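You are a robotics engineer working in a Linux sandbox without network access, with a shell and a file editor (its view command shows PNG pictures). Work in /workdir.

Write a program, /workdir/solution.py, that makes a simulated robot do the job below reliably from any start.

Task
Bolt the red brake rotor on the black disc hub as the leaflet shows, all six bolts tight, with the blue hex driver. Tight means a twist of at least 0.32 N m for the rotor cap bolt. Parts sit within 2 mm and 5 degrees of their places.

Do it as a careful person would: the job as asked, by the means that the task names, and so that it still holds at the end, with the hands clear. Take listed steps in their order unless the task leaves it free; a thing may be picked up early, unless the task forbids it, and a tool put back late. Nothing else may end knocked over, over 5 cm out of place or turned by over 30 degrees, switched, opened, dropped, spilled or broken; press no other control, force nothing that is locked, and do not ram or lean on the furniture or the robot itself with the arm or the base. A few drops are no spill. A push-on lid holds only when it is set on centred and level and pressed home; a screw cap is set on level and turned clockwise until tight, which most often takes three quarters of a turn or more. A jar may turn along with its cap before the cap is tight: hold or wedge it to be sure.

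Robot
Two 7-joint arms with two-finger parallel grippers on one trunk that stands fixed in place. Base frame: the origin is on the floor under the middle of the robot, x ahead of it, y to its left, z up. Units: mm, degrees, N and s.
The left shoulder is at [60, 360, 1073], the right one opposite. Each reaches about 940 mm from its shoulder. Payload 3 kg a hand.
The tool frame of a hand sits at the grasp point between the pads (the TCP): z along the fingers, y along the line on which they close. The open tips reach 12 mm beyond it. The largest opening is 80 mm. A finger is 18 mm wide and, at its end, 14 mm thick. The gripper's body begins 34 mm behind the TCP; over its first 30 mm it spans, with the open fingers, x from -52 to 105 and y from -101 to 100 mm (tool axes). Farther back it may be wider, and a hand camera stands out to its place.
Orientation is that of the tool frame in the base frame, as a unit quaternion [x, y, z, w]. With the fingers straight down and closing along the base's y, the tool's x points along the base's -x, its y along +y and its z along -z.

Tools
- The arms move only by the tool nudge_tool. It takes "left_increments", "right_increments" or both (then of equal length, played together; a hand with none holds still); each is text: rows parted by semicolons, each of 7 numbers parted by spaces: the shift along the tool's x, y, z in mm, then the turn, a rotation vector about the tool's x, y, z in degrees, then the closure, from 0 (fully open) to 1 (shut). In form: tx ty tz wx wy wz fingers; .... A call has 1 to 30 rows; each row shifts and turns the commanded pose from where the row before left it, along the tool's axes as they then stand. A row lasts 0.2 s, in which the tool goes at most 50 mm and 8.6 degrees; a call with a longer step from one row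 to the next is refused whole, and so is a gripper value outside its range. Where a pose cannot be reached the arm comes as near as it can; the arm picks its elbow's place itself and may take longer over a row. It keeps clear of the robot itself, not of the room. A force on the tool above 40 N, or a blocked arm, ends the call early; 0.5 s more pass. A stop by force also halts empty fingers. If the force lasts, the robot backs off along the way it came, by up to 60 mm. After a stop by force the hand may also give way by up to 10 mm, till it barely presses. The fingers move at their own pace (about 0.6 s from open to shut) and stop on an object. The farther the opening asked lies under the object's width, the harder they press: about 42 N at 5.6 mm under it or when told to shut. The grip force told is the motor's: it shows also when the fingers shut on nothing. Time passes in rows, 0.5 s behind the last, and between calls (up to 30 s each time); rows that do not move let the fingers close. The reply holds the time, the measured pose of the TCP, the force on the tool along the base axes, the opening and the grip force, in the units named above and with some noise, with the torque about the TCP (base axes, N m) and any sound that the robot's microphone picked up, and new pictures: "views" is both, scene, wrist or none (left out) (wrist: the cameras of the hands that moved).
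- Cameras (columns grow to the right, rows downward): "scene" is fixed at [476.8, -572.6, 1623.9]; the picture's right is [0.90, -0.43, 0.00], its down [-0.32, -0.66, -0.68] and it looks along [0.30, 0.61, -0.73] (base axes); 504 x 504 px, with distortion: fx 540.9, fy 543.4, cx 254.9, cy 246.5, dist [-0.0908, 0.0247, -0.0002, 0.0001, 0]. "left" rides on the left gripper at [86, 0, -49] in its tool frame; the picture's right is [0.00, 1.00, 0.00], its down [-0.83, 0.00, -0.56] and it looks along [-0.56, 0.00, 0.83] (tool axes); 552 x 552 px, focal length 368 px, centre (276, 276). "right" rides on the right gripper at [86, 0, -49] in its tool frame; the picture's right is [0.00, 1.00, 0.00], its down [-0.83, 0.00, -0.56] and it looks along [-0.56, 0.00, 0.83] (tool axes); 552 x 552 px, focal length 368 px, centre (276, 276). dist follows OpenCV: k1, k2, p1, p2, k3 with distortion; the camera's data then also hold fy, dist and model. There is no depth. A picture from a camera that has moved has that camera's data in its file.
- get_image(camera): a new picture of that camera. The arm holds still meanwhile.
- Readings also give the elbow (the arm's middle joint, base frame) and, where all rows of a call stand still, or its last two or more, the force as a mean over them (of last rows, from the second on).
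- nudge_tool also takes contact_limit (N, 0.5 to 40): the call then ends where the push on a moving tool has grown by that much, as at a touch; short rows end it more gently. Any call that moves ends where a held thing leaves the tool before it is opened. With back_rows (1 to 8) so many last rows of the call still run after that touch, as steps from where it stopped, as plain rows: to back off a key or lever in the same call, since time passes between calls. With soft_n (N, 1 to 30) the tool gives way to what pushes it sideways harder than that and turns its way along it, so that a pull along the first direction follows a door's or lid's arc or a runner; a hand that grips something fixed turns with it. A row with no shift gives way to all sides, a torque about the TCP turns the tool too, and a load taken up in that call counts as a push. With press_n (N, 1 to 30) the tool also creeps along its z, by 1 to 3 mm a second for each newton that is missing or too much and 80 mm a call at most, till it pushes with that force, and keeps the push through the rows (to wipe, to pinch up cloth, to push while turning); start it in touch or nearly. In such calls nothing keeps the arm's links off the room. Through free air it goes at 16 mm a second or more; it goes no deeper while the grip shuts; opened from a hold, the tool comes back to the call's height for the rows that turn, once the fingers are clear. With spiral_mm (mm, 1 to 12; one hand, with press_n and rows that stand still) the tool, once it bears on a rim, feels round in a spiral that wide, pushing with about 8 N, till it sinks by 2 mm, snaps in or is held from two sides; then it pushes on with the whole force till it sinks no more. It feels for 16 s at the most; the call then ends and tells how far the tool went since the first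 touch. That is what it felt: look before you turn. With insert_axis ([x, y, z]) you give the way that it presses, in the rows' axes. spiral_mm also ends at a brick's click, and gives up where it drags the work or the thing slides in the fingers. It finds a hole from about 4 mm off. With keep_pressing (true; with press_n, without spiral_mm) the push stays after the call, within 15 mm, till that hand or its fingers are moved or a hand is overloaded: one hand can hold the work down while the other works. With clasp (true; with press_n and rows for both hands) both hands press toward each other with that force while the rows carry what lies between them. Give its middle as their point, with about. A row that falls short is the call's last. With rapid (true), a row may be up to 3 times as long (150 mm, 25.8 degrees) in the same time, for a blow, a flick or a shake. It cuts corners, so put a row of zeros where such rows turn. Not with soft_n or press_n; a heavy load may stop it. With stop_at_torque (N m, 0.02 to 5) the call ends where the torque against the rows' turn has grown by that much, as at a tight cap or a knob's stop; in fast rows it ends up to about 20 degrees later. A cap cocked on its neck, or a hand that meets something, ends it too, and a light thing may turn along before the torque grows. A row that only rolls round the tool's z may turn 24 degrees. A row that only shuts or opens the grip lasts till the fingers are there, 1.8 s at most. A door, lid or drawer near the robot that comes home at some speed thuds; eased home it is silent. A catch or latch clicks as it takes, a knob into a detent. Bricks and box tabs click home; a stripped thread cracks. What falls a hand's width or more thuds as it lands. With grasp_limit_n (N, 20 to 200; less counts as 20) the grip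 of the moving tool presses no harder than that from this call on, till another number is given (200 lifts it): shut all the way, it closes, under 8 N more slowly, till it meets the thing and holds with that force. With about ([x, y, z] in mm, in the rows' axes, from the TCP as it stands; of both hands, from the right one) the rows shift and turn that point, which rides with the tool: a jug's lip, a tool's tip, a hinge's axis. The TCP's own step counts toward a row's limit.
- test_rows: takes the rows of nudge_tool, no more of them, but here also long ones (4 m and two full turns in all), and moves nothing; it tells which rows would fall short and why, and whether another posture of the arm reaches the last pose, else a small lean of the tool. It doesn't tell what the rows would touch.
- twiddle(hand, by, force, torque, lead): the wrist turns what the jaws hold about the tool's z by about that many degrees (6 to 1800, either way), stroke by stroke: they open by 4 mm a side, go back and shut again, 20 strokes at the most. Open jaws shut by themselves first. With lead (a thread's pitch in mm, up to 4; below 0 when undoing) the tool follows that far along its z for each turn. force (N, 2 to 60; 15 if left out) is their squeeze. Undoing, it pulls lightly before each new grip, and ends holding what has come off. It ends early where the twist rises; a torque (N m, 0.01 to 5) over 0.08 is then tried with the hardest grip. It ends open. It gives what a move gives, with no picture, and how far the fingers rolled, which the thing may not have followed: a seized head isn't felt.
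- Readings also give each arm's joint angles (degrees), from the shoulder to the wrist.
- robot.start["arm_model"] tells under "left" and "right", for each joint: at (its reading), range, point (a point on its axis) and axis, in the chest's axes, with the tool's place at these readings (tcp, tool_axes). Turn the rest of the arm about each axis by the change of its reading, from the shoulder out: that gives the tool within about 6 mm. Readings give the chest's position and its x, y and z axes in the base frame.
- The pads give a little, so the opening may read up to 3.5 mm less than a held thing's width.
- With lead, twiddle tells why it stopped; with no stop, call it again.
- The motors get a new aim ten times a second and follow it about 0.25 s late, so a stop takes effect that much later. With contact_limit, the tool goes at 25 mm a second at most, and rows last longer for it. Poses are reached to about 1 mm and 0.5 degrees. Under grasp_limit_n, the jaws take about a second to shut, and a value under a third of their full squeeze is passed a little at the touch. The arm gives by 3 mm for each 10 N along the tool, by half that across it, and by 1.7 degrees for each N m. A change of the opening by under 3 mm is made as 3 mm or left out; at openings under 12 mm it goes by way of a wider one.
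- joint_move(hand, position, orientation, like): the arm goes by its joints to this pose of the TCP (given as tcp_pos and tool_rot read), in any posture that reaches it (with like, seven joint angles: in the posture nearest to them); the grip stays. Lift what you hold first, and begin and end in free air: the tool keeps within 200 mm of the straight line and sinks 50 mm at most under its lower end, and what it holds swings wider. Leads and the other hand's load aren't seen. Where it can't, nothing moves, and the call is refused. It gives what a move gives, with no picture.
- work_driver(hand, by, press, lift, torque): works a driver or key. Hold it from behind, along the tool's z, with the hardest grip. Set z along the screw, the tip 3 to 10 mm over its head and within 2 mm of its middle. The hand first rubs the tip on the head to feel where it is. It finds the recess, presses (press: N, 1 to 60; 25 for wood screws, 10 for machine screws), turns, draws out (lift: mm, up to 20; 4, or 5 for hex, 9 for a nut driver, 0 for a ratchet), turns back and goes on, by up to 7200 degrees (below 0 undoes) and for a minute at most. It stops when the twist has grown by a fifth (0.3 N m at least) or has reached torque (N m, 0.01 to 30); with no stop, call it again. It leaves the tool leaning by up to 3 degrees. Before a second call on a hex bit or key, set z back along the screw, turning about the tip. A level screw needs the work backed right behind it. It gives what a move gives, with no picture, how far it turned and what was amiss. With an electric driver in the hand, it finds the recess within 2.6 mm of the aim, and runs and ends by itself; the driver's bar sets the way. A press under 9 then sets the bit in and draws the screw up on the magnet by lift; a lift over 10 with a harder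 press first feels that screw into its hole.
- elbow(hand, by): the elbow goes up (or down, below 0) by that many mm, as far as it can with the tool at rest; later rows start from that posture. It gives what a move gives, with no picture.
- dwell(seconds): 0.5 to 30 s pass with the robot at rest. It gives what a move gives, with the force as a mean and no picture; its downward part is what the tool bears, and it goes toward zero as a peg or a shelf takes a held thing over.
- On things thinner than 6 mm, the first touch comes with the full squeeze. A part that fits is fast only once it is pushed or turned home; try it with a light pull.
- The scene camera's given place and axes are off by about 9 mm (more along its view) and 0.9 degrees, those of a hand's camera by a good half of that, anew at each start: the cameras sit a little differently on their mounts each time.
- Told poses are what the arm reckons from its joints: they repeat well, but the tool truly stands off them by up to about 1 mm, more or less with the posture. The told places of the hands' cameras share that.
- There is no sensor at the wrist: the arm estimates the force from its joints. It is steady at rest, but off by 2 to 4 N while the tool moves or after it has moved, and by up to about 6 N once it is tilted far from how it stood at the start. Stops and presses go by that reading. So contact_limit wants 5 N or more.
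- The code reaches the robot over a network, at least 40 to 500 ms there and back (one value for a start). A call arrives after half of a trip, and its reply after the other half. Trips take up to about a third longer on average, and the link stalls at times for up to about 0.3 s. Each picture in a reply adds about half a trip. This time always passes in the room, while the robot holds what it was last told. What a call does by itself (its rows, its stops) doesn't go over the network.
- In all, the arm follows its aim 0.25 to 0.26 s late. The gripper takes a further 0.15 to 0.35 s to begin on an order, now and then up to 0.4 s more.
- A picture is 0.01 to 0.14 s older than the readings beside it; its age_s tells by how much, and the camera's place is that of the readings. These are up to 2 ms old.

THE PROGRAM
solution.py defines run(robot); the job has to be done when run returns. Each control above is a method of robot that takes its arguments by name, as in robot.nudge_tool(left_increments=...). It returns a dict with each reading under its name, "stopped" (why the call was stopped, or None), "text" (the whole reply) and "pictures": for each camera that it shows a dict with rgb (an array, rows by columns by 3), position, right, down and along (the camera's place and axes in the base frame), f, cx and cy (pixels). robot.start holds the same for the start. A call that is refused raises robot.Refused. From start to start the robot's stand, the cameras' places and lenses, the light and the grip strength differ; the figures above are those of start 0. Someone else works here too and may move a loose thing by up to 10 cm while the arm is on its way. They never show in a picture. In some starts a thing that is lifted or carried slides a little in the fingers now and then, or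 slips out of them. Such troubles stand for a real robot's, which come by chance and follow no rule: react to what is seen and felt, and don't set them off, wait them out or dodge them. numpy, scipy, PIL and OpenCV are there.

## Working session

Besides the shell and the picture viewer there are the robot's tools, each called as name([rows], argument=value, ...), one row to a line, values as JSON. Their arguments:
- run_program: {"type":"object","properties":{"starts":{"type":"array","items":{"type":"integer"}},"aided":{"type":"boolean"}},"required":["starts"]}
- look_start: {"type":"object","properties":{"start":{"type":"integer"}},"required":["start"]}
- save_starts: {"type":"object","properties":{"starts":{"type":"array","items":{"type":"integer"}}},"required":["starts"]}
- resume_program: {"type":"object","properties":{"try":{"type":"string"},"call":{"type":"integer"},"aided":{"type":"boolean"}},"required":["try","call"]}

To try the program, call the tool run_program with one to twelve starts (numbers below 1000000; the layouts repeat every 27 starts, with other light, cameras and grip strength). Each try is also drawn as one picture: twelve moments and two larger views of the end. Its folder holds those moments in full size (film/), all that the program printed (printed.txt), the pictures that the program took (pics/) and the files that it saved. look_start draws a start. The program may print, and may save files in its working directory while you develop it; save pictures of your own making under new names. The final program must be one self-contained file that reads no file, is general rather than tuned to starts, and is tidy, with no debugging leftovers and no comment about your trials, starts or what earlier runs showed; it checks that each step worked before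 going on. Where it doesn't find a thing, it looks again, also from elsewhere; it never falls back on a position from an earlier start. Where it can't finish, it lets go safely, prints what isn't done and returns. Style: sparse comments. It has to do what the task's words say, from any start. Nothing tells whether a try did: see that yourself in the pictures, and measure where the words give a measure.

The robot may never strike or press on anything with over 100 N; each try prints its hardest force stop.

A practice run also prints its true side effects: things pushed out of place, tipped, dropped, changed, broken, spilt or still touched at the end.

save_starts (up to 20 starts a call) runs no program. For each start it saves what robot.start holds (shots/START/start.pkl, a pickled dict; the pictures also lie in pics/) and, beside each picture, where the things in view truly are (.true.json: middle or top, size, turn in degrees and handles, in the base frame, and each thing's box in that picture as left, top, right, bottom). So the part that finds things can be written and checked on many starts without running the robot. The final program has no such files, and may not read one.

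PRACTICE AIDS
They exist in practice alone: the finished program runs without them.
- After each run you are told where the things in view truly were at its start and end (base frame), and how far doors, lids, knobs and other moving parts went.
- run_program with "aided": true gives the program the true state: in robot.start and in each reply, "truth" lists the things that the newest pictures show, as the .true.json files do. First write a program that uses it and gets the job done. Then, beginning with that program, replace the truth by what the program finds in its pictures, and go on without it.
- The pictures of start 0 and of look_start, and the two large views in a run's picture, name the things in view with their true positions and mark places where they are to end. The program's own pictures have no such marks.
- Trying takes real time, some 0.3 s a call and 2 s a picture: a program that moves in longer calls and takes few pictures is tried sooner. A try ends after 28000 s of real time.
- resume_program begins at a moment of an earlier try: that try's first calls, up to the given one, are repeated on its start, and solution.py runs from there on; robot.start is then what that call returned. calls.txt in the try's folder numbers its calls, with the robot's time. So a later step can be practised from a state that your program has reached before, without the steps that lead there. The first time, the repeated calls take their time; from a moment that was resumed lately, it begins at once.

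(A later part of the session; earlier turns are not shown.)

```bash
cd /workdir; cat dev/a_head.py; cat dev/d_arm.py
```

```text
"""Bolts the brake rotor on the disc hub: the left arm sets the rotor, the right arm fits and drives the bolts."""
from collections import namedtuple
from itertools import islice, product

import cv2
import numpy as np
from scipy.ndimage import map_coordinates
from scipy.optimize import differential_evolution, least_squares
from scipy.spatial.distance import cdist
from scipy.spatial.transform import Rotation

UP = np.array([0.0, 0.0, 1.0])
DOWN = np.diag([-1.0, 1.0, -1.0])


class Trouble(Exception):
    pass


def vec(x=0.0, y=0.0, z=0.0):
    return np.array([x, y, z], float)


def rot(axis, degrees):
    return Rotation.from_euler(axis, degrees, degrees=True).as_matrix()


def spin(vector):
    return Rotation.from_rotvec(vector, degrees=True).as_matrix()


def polar(radius, degrees, z=0.0):
    a = np.radians(degrees)
    return np.stack(np.broadcast_arrays(radius * np.cos(a), radius * np.sin(a), z), -1)


def bearing(v):
    return np.degrees(np.arctan2(v[1], v[0]))


def level(v):
    return np.hypot(v[..., 0], v[..., 1])


def wrap(angle, period=360.0):
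    return (angle + period / 2) % period - period / 2


def unit(v):
    return v / (np.linalg.norm(v, axis=-1, keepdims=True) + 1e-9)


class Pose:
    def __init__(self, p, R=np.eye(3)):
        self.p, self.R = np.array(p, float), np.array(R, float)

    def __call__(self, points):
        return np.asarray(points, float) @ self.R.T + self.p

    def __matmul__(self, other):
        return Pose(self(other.p), self.R @ other.R)

    def inverse(self):
        return Pose(-self.p @ self.R, self.R.T)

    def moved(self, shift, turn=(0, 0, 0)):
        return Pose(self.p + shift, spin(turn) @ self.R)

    @property
    def yaw(self):
        return bearing(self.R[:, 0])

    @property
    def tilt(self):
        return np.degrees(np.arccos(min(1.0, abs(self.R[2, 2]))))


def upright(p, yaw):
    return Pose(p, rot('z', yaw))


# ---------------------------------------------------------------- the arms

REACH, WRIST, KNUCKLE, ROLLS = 709.0, 207.0, 88.0, (-112, 195)
FINGERTIP, PAD_HEEL = 12.0, vec(-9, 0, -4.75)
GRIP_WIDTHS = {'rotor': (14.8, 19.8), 'bolt': (4.3, 9.3), 'driver': (14.5, 19.5), 'fallen part': (0.6, 14)}
# Boxes in the tool frame: the palm, the block on its back, the camera, the wrist and its knob.
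HAND = [((-22, 22), (-104, 104), (-112, -34)), ((-52, 0), (-18, 18), (-85, -38)), ((0, 105), (-15, 15), (-104, -38)),
        ((-44, 44), (-44, 44), (-400, -100)), ((-75, -20), (-75, -20), (-150, -105))]
CORNERS = np.vstack([box(xs, ys, zs[1:]) for xs, ys, zs in HAND])


def hand_pose(p, yaw, pitch=0.0):
    """Fingers down. At yaw 0 the camera is on the robot's side; a pitch swings the fingers away from the camera."""
    return Pose(p, rot('z', yaw) @ rot('y', -pitch) @ DOWN)


def gap(boxes, points):
    return min(np.linalg.norm(points - np.clip(points, *np.transpose(b)), axis=1).min(initial=999) for b in boxes)


def swept(boxes):
    """The room that these boxes of the tool take on their way in along the fingers."""
    return [(xs, ys, (-400, zs[1])) for xs, ys, zs in boxes]


def fingers(opening):
    return [((-9.2, 9.2), sorted(side * (opening / 2 + np.array(ys))), (-34, front)) for side in (1, -1)
            for ys, front in (((0, 14.5), FINGERTIP), ((8, 30), -4))]


def hand_clearance(tool, points):
    return gap(swept(HAND), tool.inverse()(points))


def finger_clearance(tool, opening, points):
    return gap(swept(fingers(opening)), tool.inverse()(points))


def lowest_fingertip(tool, opening):
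    return tool(box((-9, 9), (-opening / 2 - 14, opening / 2 + 14), [FINGERTIP]))[:, 2].min()


class Arm:
    def __init__(self, robot, side):
        self.robot, self.side, self.hand = robot, side, 1 if side == 'right' else -1
        self.shoulder = robot.start['chest position'] + vec(60, -360 * self.hand)
        self.closure, self.opening, self.floor, self.holds, self.mount = 0.0, 80.0, 988.0, None, np.zeros(6)
        self.load = vec()
        self.read(robot.start)
        self.aim = self.source = self.pose

    def read(self, reply):
        names = 'tcp_pos', 'tool_rot', 'gripper_width', 'ft_force', 'torque'
        p, quaternion, self.width, self.force, torque = (reply[f'{self.side}_{name}'] for name in names)
        self.pose = Pose(p, Rotation.from_quat(quaternion).as_matrix())
        self.twist = -self.pose.R[:, 2] @ torque

    def spare(self, pose):
        """How much farther the arm could stretch at this pose."""
        x, y, z = pose.inverse()(self.shoulder) + vec(z=WRIST)
        return REACH - np.hypot(z, np.hypot(x, y) - KNUCKLE)

    def sags(self, pose):
        """With the fingers nearly level and pointing away, the wrist's knuckle hangs down to the table."""
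        return pose.R[:, 2] @ unit((pose.p - self.shoulder) * [1, 1, 0]) > 0.75

    def split(self, pose):
        """Place, lean (a rotation vector) and yaw, the yaw unwound to the wrist's range."""
        lean = unit(np.cross(pose.R[:, 2], UP)) * pose.tilt
        azimuth = bearing(pose.p - self.shoulder)
        roll = self.hand * (bearing(spin(-lean) @ -pose.R[:, 0]) - azimuth)
        return np.r_[pose.p, lean, azimuth + self.hand * (wrap(roll - 45) + 45)]

    def can_roll(self, pose):
        return ROLLS[0] <= self.hand * (self.split(pose)[6] - bearing(pose.p - self.shoulder)) <= ROLLS[1]

    def reaches(self, pose):
        return self.spare(pose) >= 0 and self.can_roll(pose)

    def yaw_at(self, place, roll):
        return bearing(place - self.shoulder) + self.hand * roll

    def leaned(self, pose, pivot):
        """The pose, swung about the pivot toward the shoulder until the arm reaches it."""
        axis = unit(np.cross(UP, self.shoulder - pivot))
        for angle in np.arange(0, 45, 0.25):
            swung = Pose(pivot, spin(axis * angle)) @ pose.moved(-pivot)
            if self.spare(swung) >= 0:
                return swung
        raise Trouble(f'out of the {self.side} arm\'s reach')

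    def increments(self, rows):
        texts = (' '.join(f'{v:.4f}' for v in (*row, self.closure)) for row in rows)
        return {f'{self.side}_increments': '; '.join(texts)}

    def send(self, rows, **options):
        """Runs the rows; tells whether one of the stops that were asked for ended them."""
        reply = self.robot.nudge_tool(**self.increments(rows), **options)
        self.read(reply)
        stop = reply['stopped'] or ''
        if stop or 'out of reach' in reply['text']:
            self.aim = self.pose
        if self.holds and (np.clip(self.width, *GRIP_WIDTHS[self.holds]) != self.width or 'left the tool' in stop):
            lost, self.holds = self.holds, None
            raise Trouble(f'the {lost} is not in the fingers')
        if stop and 'asked' not in stop and 'left the tool' not in stop and 'contact_limit' not in options:
            raise Trouble(f'the {self.side} hand was {stop}')
        return bool(stop)

    def path(self, goals, mm, degrees):
        """Poses in small steps from the aim through the goals, and the rows that lead to them."""
        poses, start = [self.aim], self.split(self.aim)
        for end in map(self.split, goals):
            step = end - start
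            n = int(np.ceil(max(np.linalg.norm(step[:3]) / mm, np.linalg.norm(step[3:]) / degrees) - 1e-3))
            poses += [Pose(s[:3], spin(s[3:6]) @ rot('z', s[6]) @ DOWN) for s in np.linspace(start, end, n + 1)[1:]]
            start = end
        steps = [a.inverse() @ b for a, b in zip(poses, poses[1:])]
        return poses, [[*step.p, *Rotation.from_matrix(step.R).as_rotvec(degrees=True)] for step in steps]

    def go(self, *goals, mm=45.0, degrees=8.0, hold=0, **options):
        poses, rows = self.path(goals, mm, degrees)
        rows += [[0] * 6] * hold
        for first in range(0, len(rows), 30):
            self.aim = poses[min(first + 30, len(poses) - 1)]
            if self.send(rows[first:first + 30], **options):
                return True
        return False

    def raised(self, pose):
        """The pose drawn back along the fingers, or lifted if they lie flat, until hand and load clear everything."""
        hanging = np.vstack([CORNERS, vec(z=FINGERTIP), self.load if self.holds else vec()])
        back = -pose.R[:, 2] if pose.tilt < 45 else UP
        return self.leaned(pose.moved(back / back[2] * max(0, self.floor - pose(hanging)[:, 2].min())), pose.p)

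    def travel(self, goal, **options):
        self.go(self.raised(self.aim), self.raised(goal), goal, **options)

    def manages(self, *goals):
        """Asks the robot whether the arm can travel to these poses in turn."""
        stations = [pose for goal in goals for pose in (self.raised(goal), goal, self.raised(goal))]
        _, rows = self.path([self.raised(self.aim), *stations[:-1]], 150, 35)
        return len(rows) <= 30 and self.robot.test_rows(**self.increments(rows))['text'].startswith('every row')

    def correct(self):
        """Takes half of the measured miss into the aim; the other half is the joints' friction."""
        turn = Rotation.from_matrix(self.pose.R @ self.aim.R.T).as_rotvec(degrees=True)
        self.aim = self.aim.moved((self.pose.p - self.aim.p) / 2, turn / 2)

    def settle(self, goal):
        for _ in range(3):
            self.go(goal, mm=4, hold=2)
            if level(self.pose.p - goal.p) < 0.4:
                break
            self.correct()

    def roll(self, angle, pivot, step, before=(), after=0, **options):
        """Turns about the tool's z through a point of the tool, clockwise as seen from above."""
        n = int(np.ceil(abs(angle) / min(step, max(8, 100 / (level(pivot) + 0.1)))))
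        self.aim = self.aim @ Pose(pivot + vec(z=sum(before)), rot('z', angle)) @ Pose(-pivot)
        rows = [[0, 0, z, 0, 0, 0] for z in before] + [[0, 0, 0, 0, 0, angle / n]] * n + [[0] * 6] * after
        return self.send(rows, about=pivot.round(2).tolist(), **options)

    def touch(self, goal, mm=1.0, limit=5, slack=2):
        """Goes toward the goal until something is in the way; tells whether something is."""
        way = unit(goal.p - self.aim.p)
        for _ in range(3):
            before = self.pose.p
            if not self.go(goal, mm=mm, contact_limit=limit) or (self.pose.p - before) @ way < 1:
                break
        return (goal.p - self.pose.p) @ way > slack

    def open(self, width):
        self.closure, self.opening, self.holds = 1 - width / 80, width, None
        self.go(hold=1)

    def shut(self, name, points):
        self.closure = 1.0
        self.go(hold=1)
        self.holds, self.source, self.load = name, self.pose, self.pose.inverse()(points)
        self.go(hold=1)

    def let_go(self):
        """Sets what the hand holds down where it was taken, and opens."""
        if self.holds:
            self.travel(self.leaned(self.source.moved(UP * 60), self.source.p), mm=25, hold=2)
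            self.touch(self.source.moved(-UP), 2, 7)
        self.open(self.opening)

    def look(self):
        view = View(self.robot.get_image(camera=self.side)['pictures'][self.side], self.pose.p, self.mount, self.width)
        self.pose = view.tool
        self.correct()
        return view

    def vantage(self, target, distance, roll=0.0, pitch=0.0):
        R = hand_pose(target, self.yaw_at(target, roll), pitch).R
        return self.leaned(Pose(target - R @ CAMERA(vec(z=distance)), R), target)

    def look_at(self, *aim):
        self.travel(self.vantage(*aim), hold=2)
        return self.look()

    def look_round(self, target, distance, turns):
        views = [self.look_at(target, distance, *turn) for turn in turns]
        if not self.mount.any():
            seat_camera(views)
        return views

    def park(self):
        self.travel(hand_pose(vec(400, -400 * self.hand, 1150), 0))
```

```bash
cd /workdir; sed -n 1,450p dev/e_job.py
```

```text
# ---------------------------------------------------------------- the job

PLATE = [((-57, 57), (-62, 62), (-400, 400))]
LEAFLET = np.vstack([box([63 + z / 2], range(-270, 151, 15), [z - 48]) for z in range(0, 266, 15)])
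SHAPES = {
    'hub': np.vstack([circle(r, vec(z=z)) for r, z in ((5, 15), (9.5, 10), (16, 4), (18, -90))]
                     + [circle(29, vec(z=z)) for z in range(-72, 0, 11)]
                     + [box(np.linspace(-57, 57, 17), np.linspace(-62, 62, 17), [-101]) @ rot('z', -30)]),
    'rotor': np.vstack([circle(r, n=r) for r in (80, 65, 50, 35)]),
    'peg': np.vstack([cylinder(23, -20, -2), circle(12, vec(z=4))]),
    'rack': box((-7, 7), np.linspace(-82, 82, 25), (0, -10)),
    'bolt': np.vstack([cylinder(4, -HEAD_HEIGHT, 0), cylinder(2.5, -BOLT_LENGTH, -9)]),
    'driver': np.vstack([box(range(-39, 40, 6), (-8, 8), (-9.5, 9.5)), box([0], [0], range(-114, -9, 6))]),
    'block': np.vstack([box(*[range(-16, 17, 8)] * 2, (0, -20)), LEAFLET])}
LOOKOUTS = [(vec(), -10), (vec(0, 110), -40), (vec(0, -110), 30), (vec(100), 10), (vec(-100), 0)]
DRIVING_RANGE = 754.0
RIM_GRIPS = [hand_pose(polar(71.2, a, z), a + side) @ Pose(vec(), spin(lean))
             for z, a, side, lean in product((2, 6, 9.7), range(17, 360, 60), (90, -90), (vec(), *circle(12, n=4)))]
ORDER = (0, 120, 240, 180, 60, 300)
BOLT_GRIPS = [(least, *grip) for least in (8, 4) for grip in ((0, 0), (8, 3.5), (15, 4))]
PECKS, BESIDE = [vec(), vec(), vec(0.7), vec(-0.7)], vec(0, 7)
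STARTED, SOCKET, TIP_GAP, SAG = 10.0, 3.2, 0.8, 0.7
WOUND_BACK = 185
GAPE = 17.0
# A fallen rod: where along it and how deep to pinch, how far and how aslant it enters its hole, and the best pinch.
Rod = namedtuple('Rod', 'name spots bite depth leans turn pitch')
FALLEN_BOLT = Rod('bolt', (10.5, 6.5), 8.5, 4, (0, 5, 9, 13), 0, 0)
FALLEN_DRIVER = Rod('driver', (50, 35, 70, 20, 10), 5, 20, (0,), 180, -40)
PINCHES = [(0, -5.5), (0, 0), (0, 5.5), (10, 0), (15, 5.5), (22, 5.5), (28, 5.5), (-20, -5.5), (-40, -5.5), (-50, -5.5)]
SHOVES = list(product((0, 12, -12, 25, -25), (0, 3, -3), range(0, 360, 90), (0, 8, 15, 22, 28),
                      (15, -15, 27, -27, 39, -39)))
# The board's edge, and places to lay a thing down on the board or the table, in the rack's frame.
BOARD_EDGE = np.vstack([box([-70], range(-110, 450, 5), [0]), box(range(-70, 170, 5), [-110], [0])]) - UP * RACK_HEIGHT
FREE_SPOTS = [*box((45, 30, 60), (-70, -40, -10, 20), [-RACK_HEIGHT]), vec(20, -150, -RACK_HEIGHT - 9)]
SPIRAL = sorted((vec(1.1 * (i + j / 2), 0.95 * j) for i, j in product(range(-4, 5), repeat=2)), key=level)[:37]
PATIENCE, STEPS = 12, 70


def over_head(head, yaw, pitch, offset):
    """The fingertips end just short of a bolt head's underside; the bolt lies offset toward the camera."""
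    R = hand_pose(head, yaw, pitch).R
    depth = HEAD_HEIGHT - TIP_GAP - (9 - offset) * np.sin(np.radians(pitch))
    return Pose(head - UP * depth - R @ vec(offset, 0, FINGERTIP), R)


def seen(name, model, view, guesses, free=FLAT, reaches=(6, 4, 2.5, 2), least=0.45):
    """The model's pose in the picture, fitted from the first guess that leads to a good match, or else the best."""
    best, found = least, None
    for guess in guesses:
        pose = fit(model, [view], guess, free, reaches)
        score = match(model, [view], pose)
        if score >= best:
            best, found = score, pose
        if best > least + 0.12:
            break
    dbg('seen', name, found or pose, best if found else score, 'moved', (found or pose).p - guesses[0].p, 'tried', [g is guess for g in guesses].index(True))  #D
    if not found:
        raise Trouble(f'the {name} is not where it should be')
    return found


def around(pose):
    return [pose.moved(shift) for shift in sorted(box(*[range(-6, 7, 3)] * 2, [0]), key=level)]


def slid(view, held, droops=(0,)):
    """The poses that a held thing may have come to in the fingers, the nearest first."""
    slides = sorted(box(droops, range(-24, 25, 4), (0, 4, 8, 12, -4)), key=lambda s: np.linalg.norm(s * [3, 1, 1]))
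    return [view.tool @ Pose(vec(z=z), spin([x, y, 0])) @ held for x, y, z in slides]


class Job:
    def __init__(self, robot):
        self.left, self.right = Arm(robot, 'left'), Arm(robot, 'right')
        self.at, self.board, self.home, self.first_hole = {}, None, None, None
        self.surveyed = self.mounted = self.inspected = False
        self.slots, self.heights, self.tight, self.layings_made = list(SLOTS), [], 0, 0
        self.taken = self.place = self.bolt = self.handle = self.tip = None

    def next_step(self):
        due, started = 3 if self.tight < 3 else 6, len(self.heights)
        driving = self.surveyed and self.tight < due <= started
        if self.right.holds == 'driver':
            return self.tighten if driving and abs(self.handle.p[0]) < 13 else self.return_driver
        if not self.surveyed:
            return self.survey
        if self.tight == 6 and not self.inspected:
            return self.inspect
        if self.at['driver'].R[2, 2] < 0.94:
            return self.recover_driver
        if not self.mounted:
            return self.mount_rotor if self.room_for_hub(self.at['hub'].p) > -5 else self.move_hub
        if self.right.holds:
            return self.start_bolt
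        if driving or abs(wrap(self.at['driver'].yaw - self.home.yaw, 180)) > 20:
            return self.take_driver
        if started + len(self.slots) < 6:
            return self.recover_bolt
        return self.take_bolt if started < 6 else None

    def heads(self):
        return ([self.at['rack'](slot) + UP * HEAD_HEIGHT for slot in self.slots]
                + [self.hole(number, height) for number, height in enumerate(self.heights)])

    def obstacles(self, *without):
        things = [pose(SHAPES[name]) for name, pose in self.at.items() if name not in without]
        return np.vstack(things + [circle(4, head, 8) for head in self.heads()])

    def room(self, tool, opening, points):
        """The margin by which the hand clears these points and the board, here and on its way."""
        way = [tool.moved(UP * z) for z in ((0,) if tool.tilt < 45 else (0, 30, 60, 90))]
        body = min(*(hand_clearance(t, points) - 3 for t in way), tool(CORNERS)[:, 2].min() - self.board)
        return min(body - 3, finger_clearance(tool, opening, points) - 1)

    # ------------------------------------------------------------ finding

    def seek(self, name, arm, centre, find, measure):
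        """Looks round centre from one side after another, until a close look bears out what was found."""
        views = []
        for shift, roll in LOOKOUTS:
            views.append(arm.look_at(centre + shift, 380, roll))
            guess = find(views, centre + shift)
            pose = guess and measure(guess)
            if pose:
                self.at[name] = pose
                dbg(name, pose)  #D
                return pose
        raise Trouble(f'the {name} was not found')

    def seek_colour(self, name, arm, centre, mark, size, measure):
        def find(views, at):
            return len(views) > 1 and densest(views[-2:], mark, size, vec(at[0], at[1], centre[2]), (240, 240, 72))

        return self.seek(name, arm, centre, find, measure)

    def look_closely(self, p, distance, *without):
        """Four pictures of a point, from the sides where there is room for the hand and nothing is in the way."""
        arm, others = self.right, self.obstacles(*without)

        def serves(aim):
            tool, sight = arm.vantage(*aim), [((-8, 8), (-8, 8), (0, aim[1] - 20))]
            return self.room(tool, arm.opening, others) > 5 and gap(sight, (tool @ CAMERA).inverse()(others)) > 0

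        sides = (filter(serves, ((p, distance + d, roll, pitch) for d in (0, 60, 120) for pitch in (0, 20)))
                 for roll in range(-100, 190, 10))
        aims = [aim for side in sides if (aim := next(side, None))]
        dbg('aims', [a[1:] for a in aims[::3]])  #D
        return [arm.look_at(*aims[i]) for i in np.linspace(0, len(aims) - 1, min(4, len(aims)), dtype=int)]

    def calibrated(self, arm, model, views, guess):
        before = arm.mount.copy()
        pose = fit(model, views, guess, reaches=(8, 5, 3, 2), calibrate=True)
        dbg('cal', arm.mount, [match(model, [v], pose) for v in views])  #D
        if match(model, views, pose) > 0.5:
            return pose
        arm.mount[:] = before

    def locate_rotor(self, arm, centre, distance, turns):
        def measure(guess):
            views = arm.look_round(guess.p, distance, turns)
            guess = densest(views, RED, 30, guess.p, (48, 48, 48))
            guess = guess and hunt(views, ROTOR_SKETCH, guess.p, 30, 80, 40)
            dbg('hunted', guess)  #D
            if self.board is None or self.mounted:
                return guess and self.calibrated(arm, ROTOR, views, upright(guess.p, guess.yaw))
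            if guess:
                facing = sorted(views, key=lambda v: unit(guess.p - v.camera().p) @ guess.R[:, 2])[:2]
                pose = fit(ROTOR, facing, guess, FREE)
                return pose if match(ROTOR, facing, pose) > 0.45 else None

        return self.seek_colour('rotor', arm, centre, RED, 30, measure)

    def locate_rack(self, centre):
        def measure(guess):
            views = self.right.look_round(guess.p, 240, ((0, 15), (-50,), (60,)))
            guess = find_rack(views[0], guess.p, 30, self.board)
            guess = guess and fit(RACK, views[:1], guess, FLAT, (10, 6))
            if 'rack' not in self.at:
                return guess and self.calibrated(self.right, RACK, views, guess)
            pose = guess and fit(RACK, views, guess, FLAT)
            return pose if pose and match(RACK, views, pose) > 0.4 else None

        return self.seek('rack', self.right, centre,
                         lambda views, at: find_rack(views[-1], at, 220, self.board), measure)

    def locate_driver(self, centre):
        def measure(guess):
            if guess.p[2] > self.board + 80:
                views = self.right.look_round(guess.p, 190, ((70,), (10,)))
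                guess = densest(views, BLUE, 15, guess.p, (40, 40, 40)) or guess
                guess = fit(HANDLE, views, hunt(views, DRIVER_SKETCH[:1], guess.p, 25, 0, 100), reaches=(10, 6, 3, 2))
                dbg('handle', guess, match(HANDLE, views, guess))  #D
                if match(HANDLE, views, guess) > 0.5 and abs(guess(TIP)[2] - self.board) < 8:
                    return guess
            views = self.look_closely(guess.p, 220, 'driver')
            guess = densest(views, BLUE, 15, guess.p, (40, 40, 40))
            pose = guess and fit(DRIVER, views, hunt(views, DRIVER_SKETCH, guess.p, 25, 180, 100), FREE)
            dbg('fallen', pose, pose and [match(DRIVER, [view], pose) for view in views])  #D
            return pose if pose and np.mean([match(DRIVER, [view], pose) for view in views]) > 0.45 else None

        return self.seek_colour('driver', self.right, centre, BLUE, 15, measure)

    def locate_bolt(self):
        """Looks on the board and the rotor for glints that are no known bolt, then closely at the brightest."""
        rack, rotor = self.at['rack'], self.at['rotor']
        grid = rack(box(np.arange(-110, 170, 2.5), np.arange(-200, 360, 2.5), np.r_[-24:12:3, 108:117:3]))
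        radius = level(grid - rotor.p)
        grid = grid[np.where(grid[:, 2] > rotor.p[2], (radius > 15) & (radius < 82), radius > 70)]
        for head in self.heads():
            grid = grid[level(grid - head) > 9]
        for shift in (vec(), vec(0, -110), vec(0, 130)):
            middle = vec(*(rack.p + rotor.p)[:2] / 2, self.board) + shift
            views = [self.right.look_at(middle, 320, roll) for roll in (-70, -10, 70, 140)]
            for _ in range(2):
                glints = np.sort([view.sample('glint', view.project(grid)) for view in views], 0)[1:].prod(0)
                p = grid[np.argmax(glints)]
                if glints.max() < 0.05 ** 3:
                    break
                score, bolt = fit_loose_bolt(self.look_closely(p, 140), p)
                dbg('glint', p, glints.max() ** (1 / 3), 'score', score, bolt(vec(z=-6.5)), bolt.R[:, 2])  #D
                if score > 8 and all(np.linalg.norm(bolt.p - head) > 7 for head in self.heads()):
                    return bolt
                grid = grid[np.linalg.norm(grid - p, axis=1) > 10]
        raise Trouble('a bolt was not found')

    def measure_hub(self, arm, guess):
        views = [arm.look_at(guess.p, 170, roll, 8) for roll in (-30, 30)]
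        pose, square = fit_hub(views, guess), self.at['rack'].yaw - 30
        pose = upright(pose.p, square + wrap(pose.yaw - square, 60))
        dbg('hub', pose, match(HUB_HOLES, views, pose), match(HUB_BODY, views, pose))  #D
        return pose if match(HUB_HOLES, views, pose) > 0.45 else None

    def locate_hub(self, arm, centre):
        z = self.board + HUB_HEIGHT
        return self.seek('hub', arm, vec(centre[0], centre[1], z - 40),
                         lambda views, at: find_hub(views[-1], at, 130, z), lambda guess: self.measure_hub(arm, guess))

    def locate_assembly(self):
        hub = self.at['hub']
        rotor = self.locate_rotor(self.right, hub.p, 190, ((10, 15), (-60,), (90,), (170,)))
        self.at['rotor'] = upright(rotor.p, hub.yaw + wrap(rotor.yaw - hub.yaw, 60))
        self.at['hub'] = self.at['rotor'].moved(-2 * UP)

    def hub_is_covered(self):
        offset = self.at['rotor'].p - self.at['hub'].p if 'hub' in self.at else vec(np.inf)
        return level(offset) < 90 and offset[2] > -25

    def survey(self):
        for arm in (self.left, self.right):
            if arm.holds != 'bolt':
                arm.let_go()
            arm.park()
            if not arm.holds:
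                arm.open(68)
        if self.mounted:
            self.locate_assembly()
        else:
            rotor = self.locate_rotor(self.left, vec(720, 130, 870), 235, ((0, 12), (-50,), (50,)))
            self.board = self.at.setdefault('peg', rotor).p[2] - PEG_HEIGHT
            self.left.floor = self.right.floor = self.board + HUB_HEIGHT + 38
            self.left.park()
        rack = self.locate_rack(vec(700, -170, self.board))
        driver = self.locate_driver(vec(rack.p[0] + 80, rack.p[1], self.board + 60))
        self.home = self.home or driver
        self.at.setdefault('block', upright(driver(TIP) + UP * BLOCK_HEIGHT, rack.yaw))
        if not self.hub_is_covered():
            self.locate_hub(self.right, self.at['hub'].p if 'hub' in self.at else (rotor.p + rack.p) / 2 + vec(30))
        self.surveyed = True

    # ------------------------------------------------------------ the hub

    def room_for_plate(self, p):
        swing, others = polar(8, bearing(p - self.right.shoulder)), self.obstacles('hub')
        return min(gap(PLATE, upright(at, self.at['hub'].yaw + 30).inverse()(others)) for at in (p, p + swing))

    def room_for_hub(self, p):
        """The least margin of the hub at p: to the driver's upright reach, the other things and the board's edge."""
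        rack = self.at['rack']
        return min(DRIVING_RANGE - level(p - self.right.shoulder), min(level(p - rack(slot)) for slot in SLOTS) - 128,
                   level(p - self.at['block'].p) - 125, rack.inverse()(p)[0] + 42)

    def move_hub(self):
        hub = self.at['hub']
        places = [p for p in hub.p + box(np.arange(-240, 121, 3), np.arange(-150, 151, 3), [0])
                  if DRIVING_RANGE - 50 < level(p - self.right.shoulder) < DRIVING_RANGE]
        margins = [min(self.room_for_hub(p), self.room_for_plate(p) - 5, 10) for p in places]
        margin, place = max(zip(margins, places), key=lambda pair: pair[0] - 0.01 * level(pair[1] - hub.p))
        dbg('place', place, margin)  #D
        if margin < -2:
            raise Trouble('there is no room for the hub within reach')
        corners = [hub.p + (place - hub.p) * share for share in (0.5, vec(1, 0), vec(0, 1))]
        corner = max(corners, key=lambda corner: min(self.room_for_plate(p) for end in (hub.p, place)
                                                     for p in np.linspace(corner, end, 6, endpoint=False)))
        self.carry_hub(hub, [corner, place])

    def carry_hub(self, hub, stations):
        """The hub is too heavy to pinch, so it hangs by its flange on the heels of the pads."""
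        arm, others = self.right, self.obstacles('hub')

        def hook(yaw):
            R = hand_pose(hub.p, yaw, 40).R
            return Pose(hub.p + polar(-13.5, yaw, UNDER_FLANGE - 2.5) - R @ PAD_HEEL, R)

        yaw = max((arm.yaw_at(hub.p, roll) for roll in (0, -20, 20, -40, 40)),
                  key=lambda yaw: min(hand_clearance(hook(yaw), others), 15, arm.spare(hook(yaw).moved(UP * 30))))
        ahead = polar(1, yaw)
        arm.open(80)
        arm.travel(hook(yaw) @ Pose(vec(z=-45)), hold=2)
        hub = seen('hub', FLANGES, arm.look(), [hub], (0, 1, 2), least=0.2)
        grip = hook(yaw)
        if arm.touch(grip, 3, 8):
            raise Trouble('the fingers met the hub')
        arm.settle(grip)
        try:
            arm.open(38)
            unloaded, grip = arm.force[2], grip.moved(3 * ahead)
            arm.go(grip.moved(UP * 2), grip.moved(UP * 28), mm=2, hold=3)
            dbg('borne', unloaded - arm.force[2], arm.width)  #D
            if arm.width > 46 or unloaded - arm.force[2] < 12:
                raise Trouble('the hub does not hang on the fingers')
            for station in stations:
                if arm.touch(grip.moved(station - hub.p + 21 * ahead + UP * 28), 5, 9, slack=6):
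                    raise Trouble('the hub met something')
        finally:
            self.set_hub_down(Pose([*arm.aim.p[:2], grip.p[2]], grip.R), ahead)
        self.at['hub'] = hub.moved(stations[-1] - hub.p)

    def set_hub_down(self, grip, ahead):
        """The hub hangs aslant and lands on its far edge; the hand comes back with it as it rights itself."""
        arm = self.right
        free = grip.moved(-28 * ahead - UP)
        if arm.pose.p[2] > grip.p[2] + 8:
            arm.go(grip.moved(UP * 22), grip.moved(UP * 8 - 24 * ahead), mm=1.5)
        arm.settle(free)
        for _ in range(3):
            if arm.pose.p[2] > free.p[2] + 1.5:
                arm.correct()
                arm.go(free, hold=2)
        arm.open(80)
        if arm.touch(free @ Pose(vec(z=-45)), 4, 7):
            raise Trouble('the fingers do not come free of the hub')

    # ------------------------------------------------------------ the rotor

    def take_rotor(self, seat):
        """Takes the rotor by its brake track, between two spokes; gives its pose in the hand."""
        arm, rotor, others = self.left, self.at['rotor'], self.obstacles('rotor')

        def merit(grip):
            pick, place = rotor @ grip, seat @ grip
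            if not (arm.reaches(pick) and arm.reaches(place)) or lowest_fingertip(pick, 28) < self.board - 1:
                return -np.inf
            room = min(self.room(pick, 28, others), self.room(place, 28, others), 12)
            return room - 0.02 * level(pick.p - arm.shoulder) - grip.p[2] - 2 * grip.tilt - 100 * (room < 0)

        arm.open(28)
        grips = sorted(RIM_GRIPS, key=merit, reverse=True)
        grip = next((g for g in grips if merit(g) > -100 and arm.manages(rotor @ g, seat @ g)), None)
        dbg('grip', grip, grip and merit(grip), merit(grips[0]))  #D
        if not grip:
            raise Trouble('there is no room for the hand at the rotor')
        arm.travel(rotor @ grip.moved(UP * 30), hold=2)
        rotor = seen('rotor', ROTOR, arm.look(), around(rotor), FREE)
        if arm.touch(rotor @ grip, 4, 8):
            raise Trouble('the fingers met the rotor')
        arm.shut('rotor', rotor(circle(80)))
        arm.go(arm.aim.moved(rotor.R[:, 2] * 20), mm=4)
        return grip.inverse()

    def mount_rotor(self):
        arm, hub = self.left, self.at['hub']
        self.right.park()
        if not self.hub_is_covered():
            hub = self.at['hub'] = self.measure_hub(arm, hub) or self.locate_hub(arm, hub.p)
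        if self.room_for_hub(hub.p) < -8:
            raise Trouble('the hub stands badly for the work')
        yaw = self.at['rotor'].yaw
        seat = upright(hub.p + 2 * UP, yaw + wrap(hub.yaw - yaw, 60))
        held = self.take_rotor(seat)
        arm.travel((seat @ held.inverse()).moved(UP * 30), mm=25, degrees=5, hold=2)
        for height in (6, 4.5):
            view = arm.look()
            held = view.tool.inverse() @ seen('rotor', ROTOR, view, slid(view, held, (0, -5, 5)), FREE)
            arm.go((seat @ held.inverse()).moved(UP * height), mm=3, hold=2, contact_limit=7)
        arm.touch((seat @ held.inverse()).moved(-UP * 4), 0.6, 6)
        rest = arm.pose(held.p)[2] - seat.p[2]
        dbg('set', rest, arm.pose @ held)  #D
        if rest > 3.5:
            raise Trouble('the rotor does not come to rest on the hub')
        arm.open(27)
        arm.go(arm.aim.moved(UP * 25), mm=5)
        views = [arm.look_at(hub.p, 190, roll, 5) for roll in (-30, 30)]
        rotor, cap = fit(ROTOR, views, seat, FREE), fit(CAP, views, hub, (0, 1))
        dbg('mounted', rotor, match(ROTOR, views, rotor), cap, match(CAP, views, cap), hub)  #D
        if match(ROTOR, views, rotor) < 0.45 or np.linalg.norm(rotor.p - cap.p - 2 * UP) > 1.2 or rotor.tilt > 1.5:
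            raise Trouble('the rotor is not seated')
        self.at['rotor'], self.mounted = rotor, True
        self.first_hole = min(HOLES, key=lambda a: abs(wrap(hub.yaw + a - self.at['rack'].yaw + 90)))
        arm.park()
        self.locate_assembly()

    # ------------------------------------------------------------ the bolts

    def hole(self, number, height=0.0):
        """A point over one of the holes, that high above the rotor."""
        return self.at['rotor'](polar(HOLE_RADIUS, self.first_hole + ORDER[number], height))

    def see_rotor(self, view):
        turned = [self.at['rotor'].moved(0, UP * angle) for angle in (0, -3, 3, -6, 6)]
        self.at['rotor'] = seen('rotor', ROTOR, view, turned, LEVEL, least=0.42)

    def see_rack(self, view):
        model = RACK + [head_at(slot + UP * HEAD_HEIGHT) for slot in self.slots]
        self.at['rack'] = seen('rack', model, view, around(self.at['rack']), least=0.4)

    def plan_bolt(self, head, neighbours):
        """How to take this bolt and how to hold it over its hole, clear of everything else."""
        arm, others, hole = self.right, self.obstacles(), self.hole(len(self.heights), STARTED)
        inward = bearing(self.at['rotor'].p - hole)
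        for least, pitch, offset in BOLT_GRIPS:
            turns = (180, 170, 190) + (0, 10, -10) * (pitch == 0)
            places = {over_head(hole, inward + turn, pitch, offset): abs(wrap(turn, 180)) for turn in turns}
            picks = [over_head(head, self.at['rack'].yaw + yaw, pitch, offset) for yaw in range(0, 360, 10)
                     if abs(wrap(yaw - 90, 180)) > 15]
            rooms = {p: min(hand_clearance(p.moved(UP * z), others) for z in (0, 15)) for p in picks
                     if arm.reaches(p) and finger_clearance(p, 13.5, neighbours) > 1.9}
            plans = {(pick, place): min(room, 22) - abs(arm.split(pick) - arm.split(place))[6] / 40 - skew / 3
                     for pick, room in rooms.items() if room > least
                     for place, skew in places.items() if arm.reaches(place)}
            if plans:
                dbg('plan', pitch, offset, max(rooms.values()), *max(plans, key=plans.get))  #D
                return max(plans, key=plans.get)
        raise Trouble('there is no room for the hand at the rack')

    def take_bolt(self):
        arm, rack = self.right, self.at['rack']
        slot, *others = sorted(self.slots, key=lambda slot: -level(rack(slot) - self.at['hub'].p))
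        head = rack(slot) + UP * HEAD_HEIGHT
        neighbours = np.reshape([rack(circle(4, other + UP * 3)) for other in others], (-1, 3))
        pick, self.place = self.plan_bolt(head, neighbours)
        arm.open(13.5)
        arm.travel(pick.moved(UP * 16), hold=2)
        view = arm.look()
        self.see_rack(view)
        self.taken, self.slots = slot, others
        bolt = seen('bolt', HEAD, view, [Pose(self.at['rack'](slot) + UP * HEAD_HEIGHT)], (0, 1), (4, 2))
        pick = pick.moved(bolt.p - head)
        arm.go(pick.moved(UP * 3), mm=4)
```

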